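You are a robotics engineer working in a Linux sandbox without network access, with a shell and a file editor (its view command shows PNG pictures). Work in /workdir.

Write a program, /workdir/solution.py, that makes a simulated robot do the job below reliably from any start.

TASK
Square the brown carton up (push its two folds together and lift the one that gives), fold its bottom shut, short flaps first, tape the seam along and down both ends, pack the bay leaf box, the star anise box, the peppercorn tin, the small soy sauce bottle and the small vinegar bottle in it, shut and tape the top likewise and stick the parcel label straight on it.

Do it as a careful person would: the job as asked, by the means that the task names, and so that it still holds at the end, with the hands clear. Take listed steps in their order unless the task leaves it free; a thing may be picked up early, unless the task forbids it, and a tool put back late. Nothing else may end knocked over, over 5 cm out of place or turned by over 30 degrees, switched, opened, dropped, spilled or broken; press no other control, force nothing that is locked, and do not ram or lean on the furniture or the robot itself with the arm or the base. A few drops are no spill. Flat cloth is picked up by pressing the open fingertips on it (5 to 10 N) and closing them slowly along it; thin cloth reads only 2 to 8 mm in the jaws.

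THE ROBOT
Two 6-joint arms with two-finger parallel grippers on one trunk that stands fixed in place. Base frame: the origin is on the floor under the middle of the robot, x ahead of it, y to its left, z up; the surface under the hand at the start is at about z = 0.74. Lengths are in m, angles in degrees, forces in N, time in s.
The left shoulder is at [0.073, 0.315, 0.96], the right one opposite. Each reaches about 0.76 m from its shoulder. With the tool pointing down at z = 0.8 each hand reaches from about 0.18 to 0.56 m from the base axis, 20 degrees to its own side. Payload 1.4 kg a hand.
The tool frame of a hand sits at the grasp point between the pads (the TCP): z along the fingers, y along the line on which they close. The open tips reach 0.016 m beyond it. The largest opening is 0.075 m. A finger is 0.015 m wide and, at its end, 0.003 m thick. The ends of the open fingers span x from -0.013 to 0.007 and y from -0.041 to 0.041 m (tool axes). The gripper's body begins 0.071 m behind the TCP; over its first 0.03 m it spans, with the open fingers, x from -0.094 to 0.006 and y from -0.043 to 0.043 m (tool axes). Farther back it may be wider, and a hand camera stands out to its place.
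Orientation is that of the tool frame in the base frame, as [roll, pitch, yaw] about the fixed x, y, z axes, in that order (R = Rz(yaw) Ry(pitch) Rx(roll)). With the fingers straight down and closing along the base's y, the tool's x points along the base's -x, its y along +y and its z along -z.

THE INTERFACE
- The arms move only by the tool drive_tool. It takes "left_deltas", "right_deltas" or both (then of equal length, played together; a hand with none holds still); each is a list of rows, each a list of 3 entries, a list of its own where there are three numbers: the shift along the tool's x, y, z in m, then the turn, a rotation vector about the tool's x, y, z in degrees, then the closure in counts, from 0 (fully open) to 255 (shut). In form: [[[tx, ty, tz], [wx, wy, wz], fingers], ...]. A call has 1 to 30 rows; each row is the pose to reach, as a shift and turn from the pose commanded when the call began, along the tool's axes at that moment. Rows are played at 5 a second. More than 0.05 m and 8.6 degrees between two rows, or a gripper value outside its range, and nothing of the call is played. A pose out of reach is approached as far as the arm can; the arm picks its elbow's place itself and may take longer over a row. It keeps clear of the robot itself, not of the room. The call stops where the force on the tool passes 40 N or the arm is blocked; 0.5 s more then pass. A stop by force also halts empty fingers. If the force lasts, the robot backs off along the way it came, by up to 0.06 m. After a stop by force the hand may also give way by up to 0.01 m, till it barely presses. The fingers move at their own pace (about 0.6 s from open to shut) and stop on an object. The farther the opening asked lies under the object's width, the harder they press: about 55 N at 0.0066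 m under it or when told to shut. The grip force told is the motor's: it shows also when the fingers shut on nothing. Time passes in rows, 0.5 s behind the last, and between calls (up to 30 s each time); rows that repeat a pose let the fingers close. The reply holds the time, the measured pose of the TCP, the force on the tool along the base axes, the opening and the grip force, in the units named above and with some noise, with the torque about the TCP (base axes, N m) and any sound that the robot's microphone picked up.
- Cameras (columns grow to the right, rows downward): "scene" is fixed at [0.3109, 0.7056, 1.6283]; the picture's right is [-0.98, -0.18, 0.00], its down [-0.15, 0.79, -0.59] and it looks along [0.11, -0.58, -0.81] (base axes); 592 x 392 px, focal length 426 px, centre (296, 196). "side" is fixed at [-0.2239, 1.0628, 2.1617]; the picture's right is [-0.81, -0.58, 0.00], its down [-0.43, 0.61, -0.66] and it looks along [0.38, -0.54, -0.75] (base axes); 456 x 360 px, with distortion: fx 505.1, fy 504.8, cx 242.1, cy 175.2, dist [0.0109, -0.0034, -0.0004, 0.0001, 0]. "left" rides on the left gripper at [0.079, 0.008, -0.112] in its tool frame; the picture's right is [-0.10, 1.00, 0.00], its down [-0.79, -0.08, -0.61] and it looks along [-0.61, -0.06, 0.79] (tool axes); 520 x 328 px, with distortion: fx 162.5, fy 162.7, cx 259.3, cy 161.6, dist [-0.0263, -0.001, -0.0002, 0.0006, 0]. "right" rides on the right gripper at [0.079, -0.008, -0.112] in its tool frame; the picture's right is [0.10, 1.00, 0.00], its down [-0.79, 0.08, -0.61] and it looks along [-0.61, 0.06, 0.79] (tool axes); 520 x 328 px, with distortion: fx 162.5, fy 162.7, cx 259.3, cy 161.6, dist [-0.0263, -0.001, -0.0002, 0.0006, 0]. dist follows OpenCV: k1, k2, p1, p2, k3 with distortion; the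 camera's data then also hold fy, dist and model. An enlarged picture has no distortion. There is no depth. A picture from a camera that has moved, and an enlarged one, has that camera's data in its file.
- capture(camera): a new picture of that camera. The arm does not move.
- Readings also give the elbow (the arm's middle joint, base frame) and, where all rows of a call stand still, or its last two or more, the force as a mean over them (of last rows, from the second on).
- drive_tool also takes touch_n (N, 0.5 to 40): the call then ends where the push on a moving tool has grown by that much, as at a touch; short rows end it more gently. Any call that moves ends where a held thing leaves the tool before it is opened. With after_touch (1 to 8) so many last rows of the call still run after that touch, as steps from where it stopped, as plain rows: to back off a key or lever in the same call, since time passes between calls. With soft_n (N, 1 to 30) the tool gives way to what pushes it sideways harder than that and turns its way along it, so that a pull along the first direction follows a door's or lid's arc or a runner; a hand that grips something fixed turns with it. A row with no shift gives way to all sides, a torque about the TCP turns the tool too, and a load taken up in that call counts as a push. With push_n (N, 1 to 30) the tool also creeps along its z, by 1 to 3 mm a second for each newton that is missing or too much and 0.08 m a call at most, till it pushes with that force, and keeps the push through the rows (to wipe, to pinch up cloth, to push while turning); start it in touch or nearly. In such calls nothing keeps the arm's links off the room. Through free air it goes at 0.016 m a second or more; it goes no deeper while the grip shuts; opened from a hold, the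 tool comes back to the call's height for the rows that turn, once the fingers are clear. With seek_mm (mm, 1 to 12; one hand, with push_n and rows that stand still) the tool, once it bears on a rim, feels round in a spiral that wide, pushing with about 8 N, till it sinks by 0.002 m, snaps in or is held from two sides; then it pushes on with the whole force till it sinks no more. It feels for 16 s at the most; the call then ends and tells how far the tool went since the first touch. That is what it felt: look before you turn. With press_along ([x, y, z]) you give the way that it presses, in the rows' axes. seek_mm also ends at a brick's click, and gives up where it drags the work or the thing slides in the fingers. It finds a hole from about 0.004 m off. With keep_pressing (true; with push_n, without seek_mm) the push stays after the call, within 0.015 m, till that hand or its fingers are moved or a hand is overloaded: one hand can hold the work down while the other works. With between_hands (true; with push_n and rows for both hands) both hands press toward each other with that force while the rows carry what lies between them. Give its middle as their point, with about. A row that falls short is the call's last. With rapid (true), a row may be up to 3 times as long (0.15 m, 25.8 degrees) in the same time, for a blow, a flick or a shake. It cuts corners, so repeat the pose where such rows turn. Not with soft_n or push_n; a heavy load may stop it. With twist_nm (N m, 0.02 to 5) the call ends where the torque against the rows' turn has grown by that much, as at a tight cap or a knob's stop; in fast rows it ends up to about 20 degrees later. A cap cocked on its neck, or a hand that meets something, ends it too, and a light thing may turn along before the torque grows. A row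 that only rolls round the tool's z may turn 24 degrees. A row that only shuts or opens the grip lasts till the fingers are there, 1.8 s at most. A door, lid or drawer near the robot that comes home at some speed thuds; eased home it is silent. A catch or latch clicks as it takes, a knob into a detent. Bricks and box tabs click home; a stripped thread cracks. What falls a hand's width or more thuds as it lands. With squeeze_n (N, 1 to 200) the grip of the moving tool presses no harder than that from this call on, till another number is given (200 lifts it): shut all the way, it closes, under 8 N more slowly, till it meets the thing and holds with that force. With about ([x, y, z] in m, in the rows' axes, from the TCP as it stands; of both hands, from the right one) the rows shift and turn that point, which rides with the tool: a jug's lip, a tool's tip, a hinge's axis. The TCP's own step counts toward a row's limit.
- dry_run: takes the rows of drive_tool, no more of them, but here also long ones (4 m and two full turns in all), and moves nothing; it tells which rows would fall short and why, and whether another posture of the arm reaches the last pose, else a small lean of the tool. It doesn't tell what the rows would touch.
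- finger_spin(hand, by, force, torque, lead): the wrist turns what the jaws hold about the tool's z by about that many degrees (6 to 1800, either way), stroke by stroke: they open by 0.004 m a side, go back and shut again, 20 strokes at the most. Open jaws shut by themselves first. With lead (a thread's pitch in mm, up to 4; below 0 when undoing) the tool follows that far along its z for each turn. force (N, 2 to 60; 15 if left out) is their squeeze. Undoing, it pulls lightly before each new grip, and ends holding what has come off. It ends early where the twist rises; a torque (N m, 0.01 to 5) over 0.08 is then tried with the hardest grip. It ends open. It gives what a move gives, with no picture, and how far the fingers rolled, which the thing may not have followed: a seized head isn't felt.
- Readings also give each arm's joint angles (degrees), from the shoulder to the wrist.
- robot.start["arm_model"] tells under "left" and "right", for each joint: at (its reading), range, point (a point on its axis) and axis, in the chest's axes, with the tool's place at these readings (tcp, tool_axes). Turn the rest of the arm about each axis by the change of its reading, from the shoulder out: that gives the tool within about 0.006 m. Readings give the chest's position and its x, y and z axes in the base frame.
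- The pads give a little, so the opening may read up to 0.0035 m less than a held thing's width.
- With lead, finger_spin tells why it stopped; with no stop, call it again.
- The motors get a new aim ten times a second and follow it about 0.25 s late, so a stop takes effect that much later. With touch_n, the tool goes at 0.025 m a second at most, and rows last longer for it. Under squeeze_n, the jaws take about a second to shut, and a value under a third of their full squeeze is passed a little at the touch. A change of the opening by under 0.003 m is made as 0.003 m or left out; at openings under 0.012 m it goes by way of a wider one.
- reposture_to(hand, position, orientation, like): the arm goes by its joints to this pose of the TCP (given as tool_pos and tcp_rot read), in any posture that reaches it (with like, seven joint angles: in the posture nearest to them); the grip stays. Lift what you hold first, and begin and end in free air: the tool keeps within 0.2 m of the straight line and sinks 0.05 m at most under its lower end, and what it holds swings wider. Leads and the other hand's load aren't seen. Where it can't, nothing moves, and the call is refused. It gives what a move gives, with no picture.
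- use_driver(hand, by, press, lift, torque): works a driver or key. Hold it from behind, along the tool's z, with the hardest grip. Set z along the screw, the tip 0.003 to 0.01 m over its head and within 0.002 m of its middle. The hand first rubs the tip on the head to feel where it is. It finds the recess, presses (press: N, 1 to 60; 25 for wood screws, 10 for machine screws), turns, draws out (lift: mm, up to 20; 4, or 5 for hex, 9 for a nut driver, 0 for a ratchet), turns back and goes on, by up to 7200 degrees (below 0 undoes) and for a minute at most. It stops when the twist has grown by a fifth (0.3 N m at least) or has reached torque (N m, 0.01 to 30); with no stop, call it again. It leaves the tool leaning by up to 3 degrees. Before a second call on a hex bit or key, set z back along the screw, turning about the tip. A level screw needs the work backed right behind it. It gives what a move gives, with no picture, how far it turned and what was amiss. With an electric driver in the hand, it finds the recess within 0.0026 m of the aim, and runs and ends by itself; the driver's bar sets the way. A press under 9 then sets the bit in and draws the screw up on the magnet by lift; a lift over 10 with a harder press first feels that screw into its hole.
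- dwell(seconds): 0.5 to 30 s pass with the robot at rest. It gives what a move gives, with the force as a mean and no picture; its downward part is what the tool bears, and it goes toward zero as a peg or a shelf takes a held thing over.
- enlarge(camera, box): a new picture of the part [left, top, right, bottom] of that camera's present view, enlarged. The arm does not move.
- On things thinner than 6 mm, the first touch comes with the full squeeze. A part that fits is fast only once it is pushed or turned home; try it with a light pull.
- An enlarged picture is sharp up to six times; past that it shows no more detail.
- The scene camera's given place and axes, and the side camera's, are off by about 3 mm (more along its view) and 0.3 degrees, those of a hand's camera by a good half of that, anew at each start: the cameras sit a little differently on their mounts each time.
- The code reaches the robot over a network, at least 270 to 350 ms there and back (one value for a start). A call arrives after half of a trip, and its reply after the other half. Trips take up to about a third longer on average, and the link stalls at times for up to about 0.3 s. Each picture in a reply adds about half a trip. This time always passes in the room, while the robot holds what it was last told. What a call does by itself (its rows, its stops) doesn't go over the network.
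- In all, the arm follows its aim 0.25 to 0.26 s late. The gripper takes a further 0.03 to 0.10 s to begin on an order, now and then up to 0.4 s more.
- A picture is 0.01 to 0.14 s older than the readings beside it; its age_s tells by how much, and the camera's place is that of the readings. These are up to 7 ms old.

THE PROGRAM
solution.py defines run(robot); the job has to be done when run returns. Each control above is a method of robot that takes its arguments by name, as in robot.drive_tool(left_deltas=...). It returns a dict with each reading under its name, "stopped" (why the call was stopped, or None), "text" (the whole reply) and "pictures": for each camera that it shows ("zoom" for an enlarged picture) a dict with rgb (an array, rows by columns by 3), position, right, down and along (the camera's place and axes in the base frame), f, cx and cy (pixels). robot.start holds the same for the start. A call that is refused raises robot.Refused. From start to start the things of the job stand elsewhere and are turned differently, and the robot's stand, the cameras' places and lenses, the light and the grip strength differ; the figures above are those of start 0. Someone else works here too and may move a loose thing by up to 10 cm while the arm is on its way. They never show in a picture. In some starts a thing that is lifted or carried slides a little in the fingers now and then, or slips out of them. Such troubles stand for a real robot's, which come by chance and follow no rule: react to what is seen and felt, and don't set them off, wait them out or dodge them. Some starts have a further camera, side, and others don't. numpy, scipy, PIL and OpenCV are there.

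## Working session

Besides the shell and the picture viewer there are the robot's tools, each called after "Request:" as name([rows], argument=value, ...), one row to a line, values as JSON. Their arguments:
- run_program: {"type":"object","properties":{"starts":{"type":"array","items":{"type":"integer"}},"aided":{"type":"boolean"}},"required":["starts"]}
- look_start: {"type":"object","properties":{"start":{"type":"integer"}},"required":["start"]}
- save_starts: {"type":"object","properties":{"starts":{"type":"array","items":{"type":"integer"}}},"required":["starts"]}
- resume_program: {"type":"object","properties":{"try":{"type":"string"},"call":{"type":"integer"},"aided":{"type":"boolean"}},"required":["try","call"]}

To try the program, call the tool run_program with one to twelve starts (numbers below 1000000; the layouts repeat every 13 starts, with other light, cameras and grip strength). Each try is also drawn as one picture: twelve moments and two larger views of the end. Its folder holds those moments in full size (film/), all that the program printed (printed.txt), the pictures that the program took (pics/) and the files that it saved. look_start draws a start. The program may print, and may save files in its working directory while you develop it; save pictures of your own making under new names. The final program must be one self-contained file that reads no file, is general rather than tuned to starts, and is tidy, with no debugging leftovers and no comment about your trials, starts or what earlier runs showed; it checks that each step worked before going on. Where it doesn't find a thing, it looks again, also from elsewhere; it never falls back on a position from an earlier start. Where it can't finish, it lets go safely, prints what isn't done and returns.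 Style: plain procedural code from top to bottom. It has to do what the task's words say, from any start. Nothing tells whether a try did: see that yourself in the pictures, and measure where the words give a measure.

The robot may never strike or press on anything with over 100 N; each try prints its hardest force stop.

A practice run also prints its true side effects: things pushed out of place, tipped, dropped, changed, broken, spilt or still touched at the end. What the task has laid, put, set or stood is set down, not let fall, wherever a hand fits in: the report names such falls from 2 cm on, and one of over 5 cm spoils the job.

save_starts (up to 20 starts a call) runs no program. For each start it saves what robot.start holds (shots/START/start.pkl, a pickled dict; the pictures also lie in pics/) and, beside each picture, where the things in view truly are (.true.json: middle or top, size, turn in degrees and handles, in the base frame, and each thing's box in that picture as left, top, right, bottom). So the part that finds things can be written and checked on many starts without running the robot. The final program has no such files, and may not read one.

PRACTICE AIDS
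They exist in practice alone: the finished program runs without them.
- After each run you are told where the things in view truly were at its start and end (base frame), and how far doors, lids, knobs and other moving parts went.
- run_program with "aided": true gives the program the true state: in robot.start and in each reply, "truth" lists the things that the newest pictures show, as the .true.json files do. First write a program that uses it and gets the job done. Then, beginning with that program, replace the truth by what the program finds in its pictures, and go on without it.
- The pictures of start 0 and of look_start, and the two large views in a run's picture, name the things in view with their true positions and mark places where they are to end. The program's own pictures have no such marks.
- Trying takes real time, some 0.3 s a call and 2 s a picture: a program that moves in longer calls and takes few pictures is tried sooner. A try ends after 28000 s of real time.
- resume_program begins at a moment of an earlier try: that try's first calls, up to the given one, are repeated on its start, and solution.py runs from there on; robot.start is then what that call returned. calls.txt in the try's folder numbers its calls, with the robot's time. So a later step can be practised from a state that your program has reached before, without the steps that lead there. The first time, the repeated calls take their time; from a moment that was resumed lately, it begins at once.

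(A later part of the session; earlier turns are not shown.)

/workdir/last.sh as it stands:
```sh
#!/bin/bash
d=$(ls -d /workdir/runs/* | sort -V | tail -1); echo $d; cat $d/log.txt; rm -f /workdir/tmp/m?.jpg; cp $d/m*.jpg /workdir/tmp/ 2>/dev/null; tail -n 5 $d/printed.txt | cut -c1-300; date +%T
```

Request:
resume_program(try="071_start0", call=54, aided=true)

```text
start 0: the program ran to its end; ended at 363 s after 63 calls; force stops 0; side effects: none; picture: runs/072_start0/film.png
truly, at the start (base frame, m): brown carton middle [0.419, 0.047, 0.742], turned -91.0 degrees; bay leaf box middle [0.67, 0.404, 0.76], turned 139.0 degrees; brown carton inside top [0.375, 0.048, 0.818], turned -91.0 degrees; star anise box middle [0.585, 0.306, 0.764], turned 139.0 degrees; peppercorn tin middle [0.497, 0.33, 0.772], turned 139.0 degrees; small soy sauce bottle middle [0.633, 0.49, 0.784], turned 139.0 degrees; small vinegar bottle middle [0.564, 0.41, 0.784], turned 139.0 degrees; parcel label middle [0.461, -0.459, 0.815], turned -94.0 degrees; label feeder middle [0.487, -0.461, 0.777], turned -94.0 degrees; red tape gun middle [0.469, -0.287, 0.769], turned -4.0 degrees; brown carton right bottom flap middle [0.33, -0.136, 0.744], turned to -0.0 degrees (shut 90.0, open 0.0); brown carton back bottom flap middle [0.327, -0.101, 0.751], turned to 0.0 degrees (shut 90.0, open 0.0); brown carton back wall middle [0.416, -0.103, 0.751], turned to 178.0 degrees (shut 90.0, open 0.0); brown carton back top flap middle [0.504, -0.105, 0.751], turned to 0.0 degrees (shut 90.0, open 0.0)
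truly, at the end (base frame, m): brown carton middle [0.418, 0.063, 0.742], turned -93.0 degrees; bay leaf box middle [0.67, 0.404, 0.76], turned 139.0 degrees; brown carton inside top [0.374, 0.066, 0.818], turned -93.0 degrees; star anise box middle [0.585, 0.306, 0.764], turned 139.0 degrees; peppercorn tin middle [0.497, 0.33, 0.772], turned 139.0 degrees; small soy sauce bottle middle [0.633, 0.49, 0.784], turned 139.0 degrees; small vinegar bottle middle [0.564, 0.41, 0.784], turned 139.0 degrees; parcel label middle [0.461, -0.459, 0.815], turned -94.0 degrees; brown carton left wall middle [0.42, 0.099, 0.748], turned to 2.0 degrees (shut 90.0, open 0.0); brown carton left bottom flap middle [0.335, 0.103, 0.748], turned to 0.2 degrees (shut 90.0, open 0.0); brown carton front bottom flap middle [0.329, 0.068, 0.742], turned to 0.0 degrees (shut 90.0, open 0.0); brown carton left top flap middle [0.505, 0.094, 0.748], turned to 0.0 degrees (shut 90.0, open 0.0); brown carton front top flap middle [0.507, 0.059, 0.742], turned to 0.2 degrees (shut 90.0, open 0.0); brown carton back wall middle [0.411, -0.086, 0.751], turned to 178.0 degrees (shut 90.0, open 0.0); brown carton back bottom flap middle [0.322, -0.082, 0.751], turned to 0.3 degrees (shut 90.0, open 0.0); brown carton back top flap middle [0.5, -0.091, 0.751], turned to 0.3 degrees (shut 90.0, open 0.0)
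truly, parts that move: brown carton right bottom flap turns from 90 (shut) to 0 (open) degrees: -0 at the start, -0 to 0.1 on the way, 0.1 at the end; brown carton back bottom flap turns from 90 (shut) to 0 (open) degrees: 0 at the start, 0 to 0.3 on the way, 0.3 at the end; brown carton back wall turns from 90 (shut) to 0 (open) degrees: 178 at the start, 178 to 178 on the way, 178 at the end; brown carton back top flap turns from 90 (shut) to 0 (open) degrees: 0 at the start, 0 to 0.3 on the way, 0.3 at the end; brown carton left bottom flap turns from 90 (shut) to 0 (open) degrees: 0 at the start, 0 to 0.2 on the way, 0.2 at the end; brown carton left wall turns from 90 (shut) to 0 (open) degrees: 2 at the start, 2 to 2 on the way, 2 at the end; brown carton front bottom flap turns from 90 (shut) to 0 (open) degrees: 0 at the start, 0 to 0 on the way, 0 at the end; brown carton left top flap turns from 90 (shut) to 0 (open) degrees: 0 at the start, -0.1 to 0 on the way, 0 at the end
Stopped: the carton's flap was missed. Not done: stand the carton on its top flaps.
```

```bash
cd /workdir; ./last.sh | grep -v "seen carton"
```

```text
/workdir/runs/072_start0
touched -0.012 3 3
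flaws 3506 2628 [0.4 -0.1 -0.3 3.8 2.3 -0.7] [-0.1 0. -0.1 2.7 -1.5 -2.3] [0.1 0.1]
at folds [-20 111 2] [-19 -260 4] want 9 span 370
force 10 [-5 5 47] c=[367 56 834] y=-2 t=0 lw=2 B:l0,r-0,f0,b0 T:l0
force 14 [-3 6 50] c=[368 57 835] y=-2 t=0 lw=2 B:l0,r-0,f0,b0 T:l0
force 18 [-1 7 52] c=[368 57 835] y=-1 t=0 lw=2 B:l0,r-0,f0,b0 T:l0
force 23 [-2 9 53] c=[368 57 836] y=-1 t=0 lw=2 B:l0,r-0,f-0,b0 T:l0
force 28 [0 11 56] c=[369 58 836] y=-1 t=0 lw=2 B:l0,r-0,f-0,b0 T:l0
at folds [-15 109 7] [-15 -261 7] want 11 span 370
force 10 [-4 5 47] c=[364 58 832] y=-2 t=0 lw=2 B:l0,r-0,f0,b0 T:l-0
force 14 [-12 37 62] c=[365 61 819] y=-2 t=0 lw=2 B:l0,r0,f-0,b0 T:l0
over [-8 1 0] c=[365 62 818] y=-3 t=0 lw=2 B:l0,f0,b0 T:l0,f0
CHECK 2 square the carton up t=335.3 cpu=6
carton [410 60 818] moved [1 13] 3
place [0.428 -0.147] 0 score 0.68
place [0.403 -0.16 ] 5 score 0.66
stand-up right 0 45 -1 30 0.67
at flap [-4 -4 -3] c=[366 63 818] y=-3 t=0 lw=2 B:l0,r0,f0,b0 T:l0,f0
hooked c=[366 63 818] y=-3 t=0 lw=2 B:l0,f0,b0 T:l0,f0,b0
FAILED the carton's flap was missed ['Traceback (most recent call last):', ' step()', ' File "solution.py", line 1400, in <lambda>', ' ~~~~~~~~^^^^^^^^^^', ' raise Trouble("the carton\'s flap was missed")']
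Stopped: the carton's flap was missed. Not done: stand the carton on its top flaps.
19:08:53
```

```bash
cd /workdir; cut -c1-235 runs/018_start0/log.txt | head -40; echo; cut -c1-235 runs/019_start0/log.txt | head -12; cat exp/s6.py | cut -c1-250 | head -30
```

```text
[down] t=7.0 left tip=[0.4034 0.1787 0.7497] lag=[2. 1. 9.] F=[-2.2, 0.9, 5.2] w=0.0 right tip=[ 0.3957 -0.2244  0.7427] lag=[ 1. -2.  5.] F=[-2.2, -0.3, 3.6] w=0.0 
[touch h=0.002] t=11.9 left tip=[0.4029 0.1596 0.7508] lag=[ 2. 14.  2.] F=[1.1, 9.6, 5.7] w=0.0 right tip=[ 0.3952 -0.209   0.7434] lag=[  0. -12.  -2.] F=[1.7, -7.3, 2.2] w=0.0 
   f 7 [0.7, 6.7, 1.0] [0.4, -6.4, -2.2] theta 2.0 tilt 3
   f 10 [-2.8, 8.4, 2.7] [-0.7, -9.6, -1.1] theta 2.0 tilt 3
   f 13 [-3.0, 9.4, 2.2] [-1.3, -11.7, -0.6] theta 2.0 tilt 3
   f 16 [0.1, 13.3, 1.9] [1.9, -13.5, -2.0] theta 2.0 tilt 3
   f 20 [1.0, 14.4, 1.6] [1.0, -18.1, -0.3] theta 2.0 tilt 3
   f 24 [3.3, 19.2, -0.1] [-1.4, -21.5, 0.6] theta 2.0 tilt 3
   truth c=[0.419, 0.051, 0.742] yaw=-91.0 tilt=0 z=[0.74, 0.743] lw=2 rbf=-0 lbf=0 bw=178 bbf=0 ltf=0 Fbf=0
[touch h=0.0045] t=37.7 left tip=[0.4057 0.1637 0.7522] lag=[ 5. 14.  4.] F=[0.9, 8.4, 4.2] w=0.0 right tip=[ 0.3964 -0.204   0.7448] lag=[  0. -13.  -5.] F=[1.5, -5.1, -0.7] w=0.0 
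   f 7 [-1.3, 6.1, 1.5] [1.9, -5.8, -3.9] theta 2.0 tilt 3
   f 10 [2.5, 9.6, 1.5] [2.9, -10.7, -2.0] theta 2.0 tilt 3
   f 13 [-0.1, 10.7, 1.8] [-1.2, -11.1, -0.9] theta 2.0 tilt 3
   f 16 [0.3, 11.6, 3.6] [5.0, -15.3, -2.5] theta 2.0 tilt 3
   f 20 [2.6, 15.7, 1.1] [0.1, -18.6, -0.9] theta 2.0 tilt 3
   f 24 [2.0, 18.8, 2.2] [-4.3, -19.9, 0.2] theta 2.0 tilt 3
   truth c=[0.42, 0.056, 0.742] yaw=-92.0 tilt=0 z=[0.74, 0.743] lw=2 lbf=0 rbf=-0 bw=178 ltf=0 bbf=0 Fbf=0
[touch h=0.007] t=63.6 left tip=[0.4082 0.1696 0.752 ] lag=[ 5. 15.  4.] F=[0.4, 8.5, 4.2] w=0.0 right tip=[ 0.3917 -0.1991  0.7504] lag=[ -1. -12.  -3.] F=[2.4, -5.1, 0.8] w=0.0 
   f 7 [0.9, 5.6, 1.9] [0.3, -8.3, -3.5] theta 2.0 tilt 3
   f 10 [-2.6, 7.3, 1.4] [-0.1, -8.5, -2.5] theta 2.6 tilt 3
   f 13 [1.1, 9.2, 1.2] [1.1, -11.4, -1.5] theta 9.5 tilt 0
   truth c=[0.42, 0.06, 0.742] yaw=-93.0 tilt=0 z=[0.74, 0.743] lw=2 lbf=0 rbf=-0 bw=178 Fbf=0 ltf=0 bbf=0
[touch h=0.0095] t=82.1 left tip=[0.4121 0.1743 0.7519] lag=[ 7. 15.  3.] F=[1.0, 10.0, 5.7] w=0.0 right tip=[ 0.3851 -0.193   0.7479] lag=[  1. -12.  -5.] F=[1.5, -4.7, 1.0] w=0.0 
   f 7 [0.1, 7.0, 2.8] [-0.6, -6.5, -2.5] theta 2.0 tilt 3
   f 10 [1.2, 9.2, 2.3] [-0.6, -8.9, -0.9] theta 2.0 tilt 3
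   f 13 [-1.6, 9.6, 2.9] [-0.3, -11.6, -1.1] theta 2.0 tilt 3
   f 16 [1.3, 12.6, 4.5] [2.1, -16.0, 0.7] theta 2.0 tilt 3
   f 20 [2.3, 15.9, 3.4] [-4.8, -17.2, 0.8] theta 2.0 tilt 3
   f 24 [1.2, 17.8, 3.6] [-4.2, -18.2, 0.6] theta 2.0 tilt 3
   truth c=[0.422, 0.065, 0.742] yaw=-94.0 tilt=0 z=[0.74, 0.743] lw=2 lbf=0 rbf=-0 bw=178 ltf=0 bbf=0 Fbf=0

[down] t=7.0 left tip=[0.4034 0.1787 0.7497] lag=[2. 1. 9.] F=[-2.2, 0.9, 5.2] w=0.0 right tip=[ 0.3957 -0.2244  0.7427] lag=[ 1. -2.  5.] F=[-2.2, -0.3, 3.6] w=0.0 
h 0.0066968486659783055
h 0.007781743962484988
h 0.007291522611931001
h 0.007775734211955432
[touch] t=12.9 left tip=[0.403  0.1559 0.7509] lag=[2. 5. 1.] F=[2.2, 3.7, 1.9] w=0.0 right tip=[ 0.3953 -0.2146  0.7505] lag=[  1. -13.  -5.] F=[3.6, -5.0, -0.9] w=0.0 
f 13 3.9000000000000057
f 18 15.300000000000011
[th40] t=22.7 left tip=[0.4027 0.1574 0.7506] lag=[8. 9. 3.] F=[-2.2, 3.2, 3.2] w=0.0 right tip=[ 0.3945 -0.1918  0.8215] lag=[  7. -26. -16.] F=[1.4, -6.7, -1.7] w=0.0 
   truth c=[0.418, 0.047, 0.742] yaw=-91.0 tilt=0 z=[0.74, 0.743] lw=31 lbf=0 rbf=-0 bw=149 ltf=0 bbf=0 Fbf=0
[th60] t=25.8 left tip=[0.4028 0.1575 0.7506] lag=[8. 9. 3.] F=[-1.8, 4.8, 3.6] w=0.0 right tip=[ 0.3964 -0.1359  0.8761] lag=[ 6. -8.  6.] F=[2.2, -6.8, 5.1] w=0.0 
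   truth c=[0.419, 0.047, 0.742] yaw=-90.0 tilt=0 z=[0.74, 0.745] lw=61 lbf=0 rbf=-0 bw=119 ltf=0 bbf=0 Fbf=0 Ftf=0

def run(robot):
    begin(robot); dbg_begin(robot)
    U=-0.02
    def frame():
        t=S['truth']['brown carton']
        return pose([t['centre'][0],t['centre'][1],TABLE],rot(UP,t['yaw']+90))
    C=frame(); Rc=C[:3,:3]
    RL=Rc@tool([0.3,-0.9,-1],[-1,0,0]); RR=Rc@tool([0.3,0.65,-1],[-1,0,0])
    def L(v,w): return tip(apply(C,[U,v,w]),RL)
    def R(v,w,a=0): return tip(apply(C,[U,v,w]),rot(Rc[:,0],a*0.3)@RR)
    play({'left':route('left',[L(0.13,0.15),L(0.13,0.03)],0.025),'right':route('right',[R(-0.27,0.15),R(-0.27,0.03)],0.025)},{'left':SHUT,'right':SHUT})
    play({'left':route('left',[L(0.13,0.001)],0.008),'right':route('right',[R(-0.27,-0.002)],0.008)}); tips('down','left','right')
    zl=apply(here('left'),[-0.003,0,0.016])[2]-TABLE; zr=apply(here('right'),[-0.003,0,0.016])[2]-TABLE
    for h in (0.002,0.0045,0.007,0.0095):
        C=frame()
        play({'left':route('left',[L(0.125,zl+0.002)],0.005),'right':route('right',[R(-0.268,zr+h+0.004),R(-0.268,zr+h)],0.005)})
        settle('right',R(-0.268,zr+h))
        d=C[:3,1]
        play({'left':route('left',[L(0.098,zl-0.001)],0.005),'right':route('right',[moved(S['cmd']['right'],0.022*d)],0.005)}); tips(f'touch h={h}','left','right')
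        shot(f'R{h}','right',box=[215,95,305,152]); shot(f'L{h}','left',box=[215,95,305,152])
        TL,TR=here('left'),here('right')
        play({'left':route('left',[pushc('left',TL,-6*d-2*UP)],0.005),'right':route('right',[pushc('right',TR,7*d)],0.005)})
        for f in (7,10,13,16,20,24):
            play({'right':route('right',[pushc('right',moved(TR,0.025*UP+0.002*d),f*d-0.05*f*UP)],0.008),'left':route('left',[pushc('left',TL,-0.85*f*d-2*UP)],0.008)})
            note_truth(robot.capture(camera='side'))
            th=180-S['truth']['brown carton back wall']['now']
            log('   f',f,S['reply']['left_contact_force'],S['reply']['right_contact_force'],'theta',round(th,1),'tilt',S['truth']['brown carton']['tilt'])
            if th>5: break
        play({'left':route('left',[TL],0.01),'right':route('right',[TR],0.01)})
```

```bash
cd /workdir; ls; wc -l new/*.py dev/*.py
```

```text
__pycache__
dev
exp
last.sh
mk.py
new
old
pics
runs
shots
solution.py
src
start0
tmp
x
  115 new/a_base.py
  206 new/b_arm.py
  146 new/c_move.py
  220 new/d_see.py
  222 new/e_things.py
   62 new/f_shapes.py
   93 new/g_room.py
   65 new/h_gun.py
  134 new/i_open.py
   50 new/j_flaps.py
   28 new/z_run.py
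   79 dev/dev.py
    7 dev/stub.py
 1427 total
```

```bash
cd /workdir; cat new/a_base.py new/c_move.py
```

```text
"""Squares up a carton, tapes its bottom, packs five goods in it, tapes its top and labels it."""
import itertools
import math

import cv2
import numpy as np
from scipy.spatial.transform import Rotation as Rot

HANDS = ("left", "right")
SIDE = {"left": 1, "right": -1}
OTHER = {"left": "right", "right": "left"}
X, Y, UP = np.eye(3)
NONE = np.zeros(3)
TABLE = 0.74
S = {}


class Trouble(Exception):
    """A step that did not work."""


# ---------------------------------------------------------------- poses

def unit(v):
    v = np.asarray(v, float)
    return v / np.linalg.norm(v, axis=-1, keepdims=True)


def sin(degrees):
    return np.sin(np.radians(degrees))


def cos(degrees):
    return np.cos(np.radians(degrees))


def wrap(degrees, period=360):
    return (degrees + period / 2) % period - period / 2


def rot(axis, degrees):
    """The turn about a unit axis, for one angle or for many."""
    K = np.array([[0, -axis[2], axis[1]], [axis[2], 0, -axis[0]], [-axis[1], axis[0], 0]])
    a = np.radians(degrees)[..., None, None]
    return np.eye(3) + np.sin(a) * K + (1 - np.cos(a)) * (K @ K)


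def pose(p=NONE, R=np.eye(3)):
    p = np.asarray(p, float)
    T = np.zeros(np.broadcast_shapes(p.shape[:-1], R.shape[:-2]) + (4, 4))
    T[..., :3, :3], T[..., :3, 3], T[..., 3, 3] = R, p, 1
    return T


def inv(T):
    return pose(-T[:3, :3].T @ T[:3, 3], T[:3, :3].T)


def apply(T, p):
    return np.asarray(p, float) @ T[:3, :3].T + T[:3, 3]


def moved(T, shift):
    return pose(T[..., :3, 3] + shift, T[..., :3, :3])


def backed(T, distance):
    return T @ pose([0, 0, -distance])


def rotvec(R):
    return np.degrees(Rot.from_matrix(R).as_rotvec())


def nudge(six):
    """The pose of a small shift (m) and turn (radians)."""
    return pose(six[:3], Rot.from_rotvec(six[3:]).as_matrix())


def aim(along, closing):
    """Tool axes for fingers that point along one direction and close along another."""
    z = unit(along)
    y = unit(np.asarray(closing, float) - z * np.dot(closing, z))
    return np.column_stack([np.cross(y, z), y, z])


def leaning(heading, tilt, roll=0.0):
    """Tool axes for fingers that lean from straight down toward a heading; with no roll they close across it."""
    return rot(UP, heading) @ rot(Y, -tilt) @ np.diag([-1.0, 1, -1]) @ rot(UP, roll)


def placed(x, y, z, yaw):
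    return pose([x, y, z], rot(UP, yaw))


def yaw_of(T):
    return math.degrees(math.atan2(T[1, 0], T[0, 0]))


def blend(A, B, s):
    w = Rot.from_matrix(A[:3, :3].T @ B[:3, :3]).as_rotvec()
    return pose(A[:3, 3] + s * (B[:3, 3] - A[:3, 3]), A[:3, :3] @ Rot.from_rotvec(w * s).as_matrix())


def apart(A, B):
    """The distance and the angle between two poses."""
    return np.linalg.norm(B[:3, 3] - A[:3, 3]), np.linalg.norm(rotvec(A[:3, :3].T @ B[:3, :3]))


def line(A, B, step=0.03, turn=7.0):
    distance, angle = apart(A, B)
    n = max(1, math.ceil(distance / step), math.ceil(angle / turn))
    return [blend(A, B, (i + 1) / n) for i in range(n)]


# ---------------------------------------------------------------- moving

WIDE = 0.075


def begin(robot):
    load_arms(robot.start)
    S.update(robot=robot, reply=robot.start, things={}, opening=dict.fromkeys(HANDS, WIDE), trim=dict.fromkeys(HANDS, NONE))
    S.update(load=dict.fromkeys(HANDS), weight=dict.fromkeys(HANDS, (0, NONE)))
    S.update(sent={hand: read_pose(hand) for hand in HANDS}, told={hand: read_pose(hand) for hand in HANDS})


def read_pose(hand):
    reply = S["reply"]
    return pose(reply[hand + "_tool_pos"], Rot.from_euler("xyz", reply[hand + "_tcp_rot"], degrees=True).as_matrix())


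def truly(hand, T):
    return forward(ARM[hand], inverse(READ[hand], T))[0]


def as_read(hand, T):
    """The pose to ask for so that the tool, with the weight it bears, truly comes to T; kept within the joints' ends."""
    arm, (weight, middle) = READ[hand], S["weight"][hand]
    q = inverse(ARM[hand], pushing(hand, T, weight * UP, np.cross(T[:3, :3] @ middle, weight * UP)) if weight else T)
    return forward(arm, np.clip(q, np.maximum(arm["low"] + 1.5, [-999, -999, 19, -999, -999, -999]), arm["high"] - 1.5))[0]


def here(hand):
    return truly(hand, read_pose(hand))


def told(hand):
    return S["told"][hand]


def tip_of(hand):
    return apply(here(hand), TIP)


def width(hand):
    return S["reply"][hand + "_grip_width"]


def tip_at(place, R, point=TIP):
    return pose(place - R @ point, R)


def play(paths, **options):
    """Plays lists of tool poses, one list for each hand that moves; a stop on the way is trouble."""
    fine = {hand: [S["sent"][hand]] for hand in paths}
    for i in range(max(len(path) for path in paths.values())):
        legs = {hand: (fine[hand][-1], as_read(hand, path[min(i, len(path) - 1)])) for hand, path in paths.items()}
        n = max(len(line(A, B, 0.045, 8.0)) for A, B in legs.values())
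        for hand, (A, B) in legs.items():
            fine[hand] += [blend(A, B, (k + 1) / n) for k in range(n)]
    for first in range(1, len(fine[hand]), 30):
        rows = {}
        for hand, path in fine.items():
            closure = round(255 * (1 - S["opening"][hand] / WIDE))
            deltas = [inv(path[first - 1]) @ T for T in path[first:first + 30]]
            rows[hand + "_deltas"] = [[D[:3, 3].tolist(), rotvec(D[:3, :3]).tolist(), closure] for D in deltas]
            S["sent"][hand] = path[first:first + 30][-1]
        S["reply"] = S["robot"].drive_tool(**rows, **options)
        after_call(paths)  #dbg
        why = S["reply"]["stopped"] or ("out of reach" if "out of reach" in S["reply"]["text"] else None)
        if why:
            for hand in HANDS if S["reply"]["stopped"] else paths:
                S["sent"][hand], S["told"][hand] = read_pose(hand), here(hand)
            raise Trouble(f"the arm stopped ({why})")
    S["told"].update({hand: path[-1] for hand, path in paths.items()})


def route(hand, goals, step=0.03, turn=7.0):
    return [T for A, B in zip([told(hand)] + list(goals), goals) for T in line(A, B, step, turn)]


def go(hand, *goals, step=0.03, turn=7.0):
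    play({hand: route(hand, goals, step, turn)})


def together(goals, step=0.025, turn=7.0):
    play({hand: route(hand, way, step, turn) for hand, way in goals.items()})


def settle(hand, T, tries=2):
    """Makes up for the joints' friction until the tool rests at T."""
    for _ in range(tries):
        now, C = here(hand), told(hand)
        if np.linalg.norm(apply(T, TIP) - apply(now, TIP)) < 0.002:
            break
        go(hand, moved(C, apply(T, TIP) - apply(now, TIP)))


def jaws(hand, opening, **options):
    S["opening"][hand] = opening
    play({hand: [told(hand)] * 2}, **options)


def wait(seconds):
    S["reply"] = S["robot"].dwell(seconds=seconds)


def way_to(hand, T, blocks, opening=None, other=None):
    """A clear path for a hand, past the other hand where it is or where it is said to be."""
    opening = S["opening"][hand] if opening is None else opening
    balls = outline(OTHER[hand], here(OTHER[hand]) if other is None else other)
    if S["load"][OTHER[hand]] is not None:
        balls = np.vstack([balls, carried(here(OTHER[hand]), S["load"][OTHER[hand]])])
    path, room = passage(hand, told(hand), T, blocks, balls, max(opening, width(hand)), S["load"][hand])
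    if room < 0.2: log("  travel", hand, "room", round(room, 2))  #dbg
    S["opening"][hand], S["trim"][hand] = opening, NONE
    return path


def travel(hand, T, blocks, opening=None):
    play({hand: way_to(hand, T, blocks, opening)})


def pushing(hand, T, force=NONE, moment=NONE):
    """The pose to ask for so that the soft joints hold the tool at T while it gives this force and moment."""
    q = inverse(ARM[hand], T)
    _, points, axes = forward(ARM[hand], q)
    torque = np.cross(axes, T[:3, 3] - points) @ force + axes @ moment
    return forward(ARM[hand], q + np.degrees(torque / STIFFNESS))[0]


def effort(T, force=NONE, moment=NONE, free=NONE, point=TIP):
    """What a hand is to do: be at T and push; along free, the work decides where its point comes to rest."""
    return T, force, moment, free, point


def servo(efforts, step=0.008):
    """One step of pushing, for one hand or both; learns from where they come to rest and returns by how much they miss."""
    together({hand: [moved(pushing(hand, T, force, moment), S["trim"][hand])] for hand, (T, force, moment, _, _) in efforts.items()}, step, 5.0)
    misses = {}
    for hand, (T, _, _, free, point) in efforts.items():
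        misses[hand] = miss = apply(here(hand), point) - apply(T, point)
        S["trim"][hand] = np.clip(S["trim"][hand] - 0.7 * (miss - free * (miss @ free)), -0.035, 0.035)
    return misses


def rest_pose(hand):
    return pose([0.27, SIDE[hand] * 0.33, 1.0], leaning(0, 22))
```

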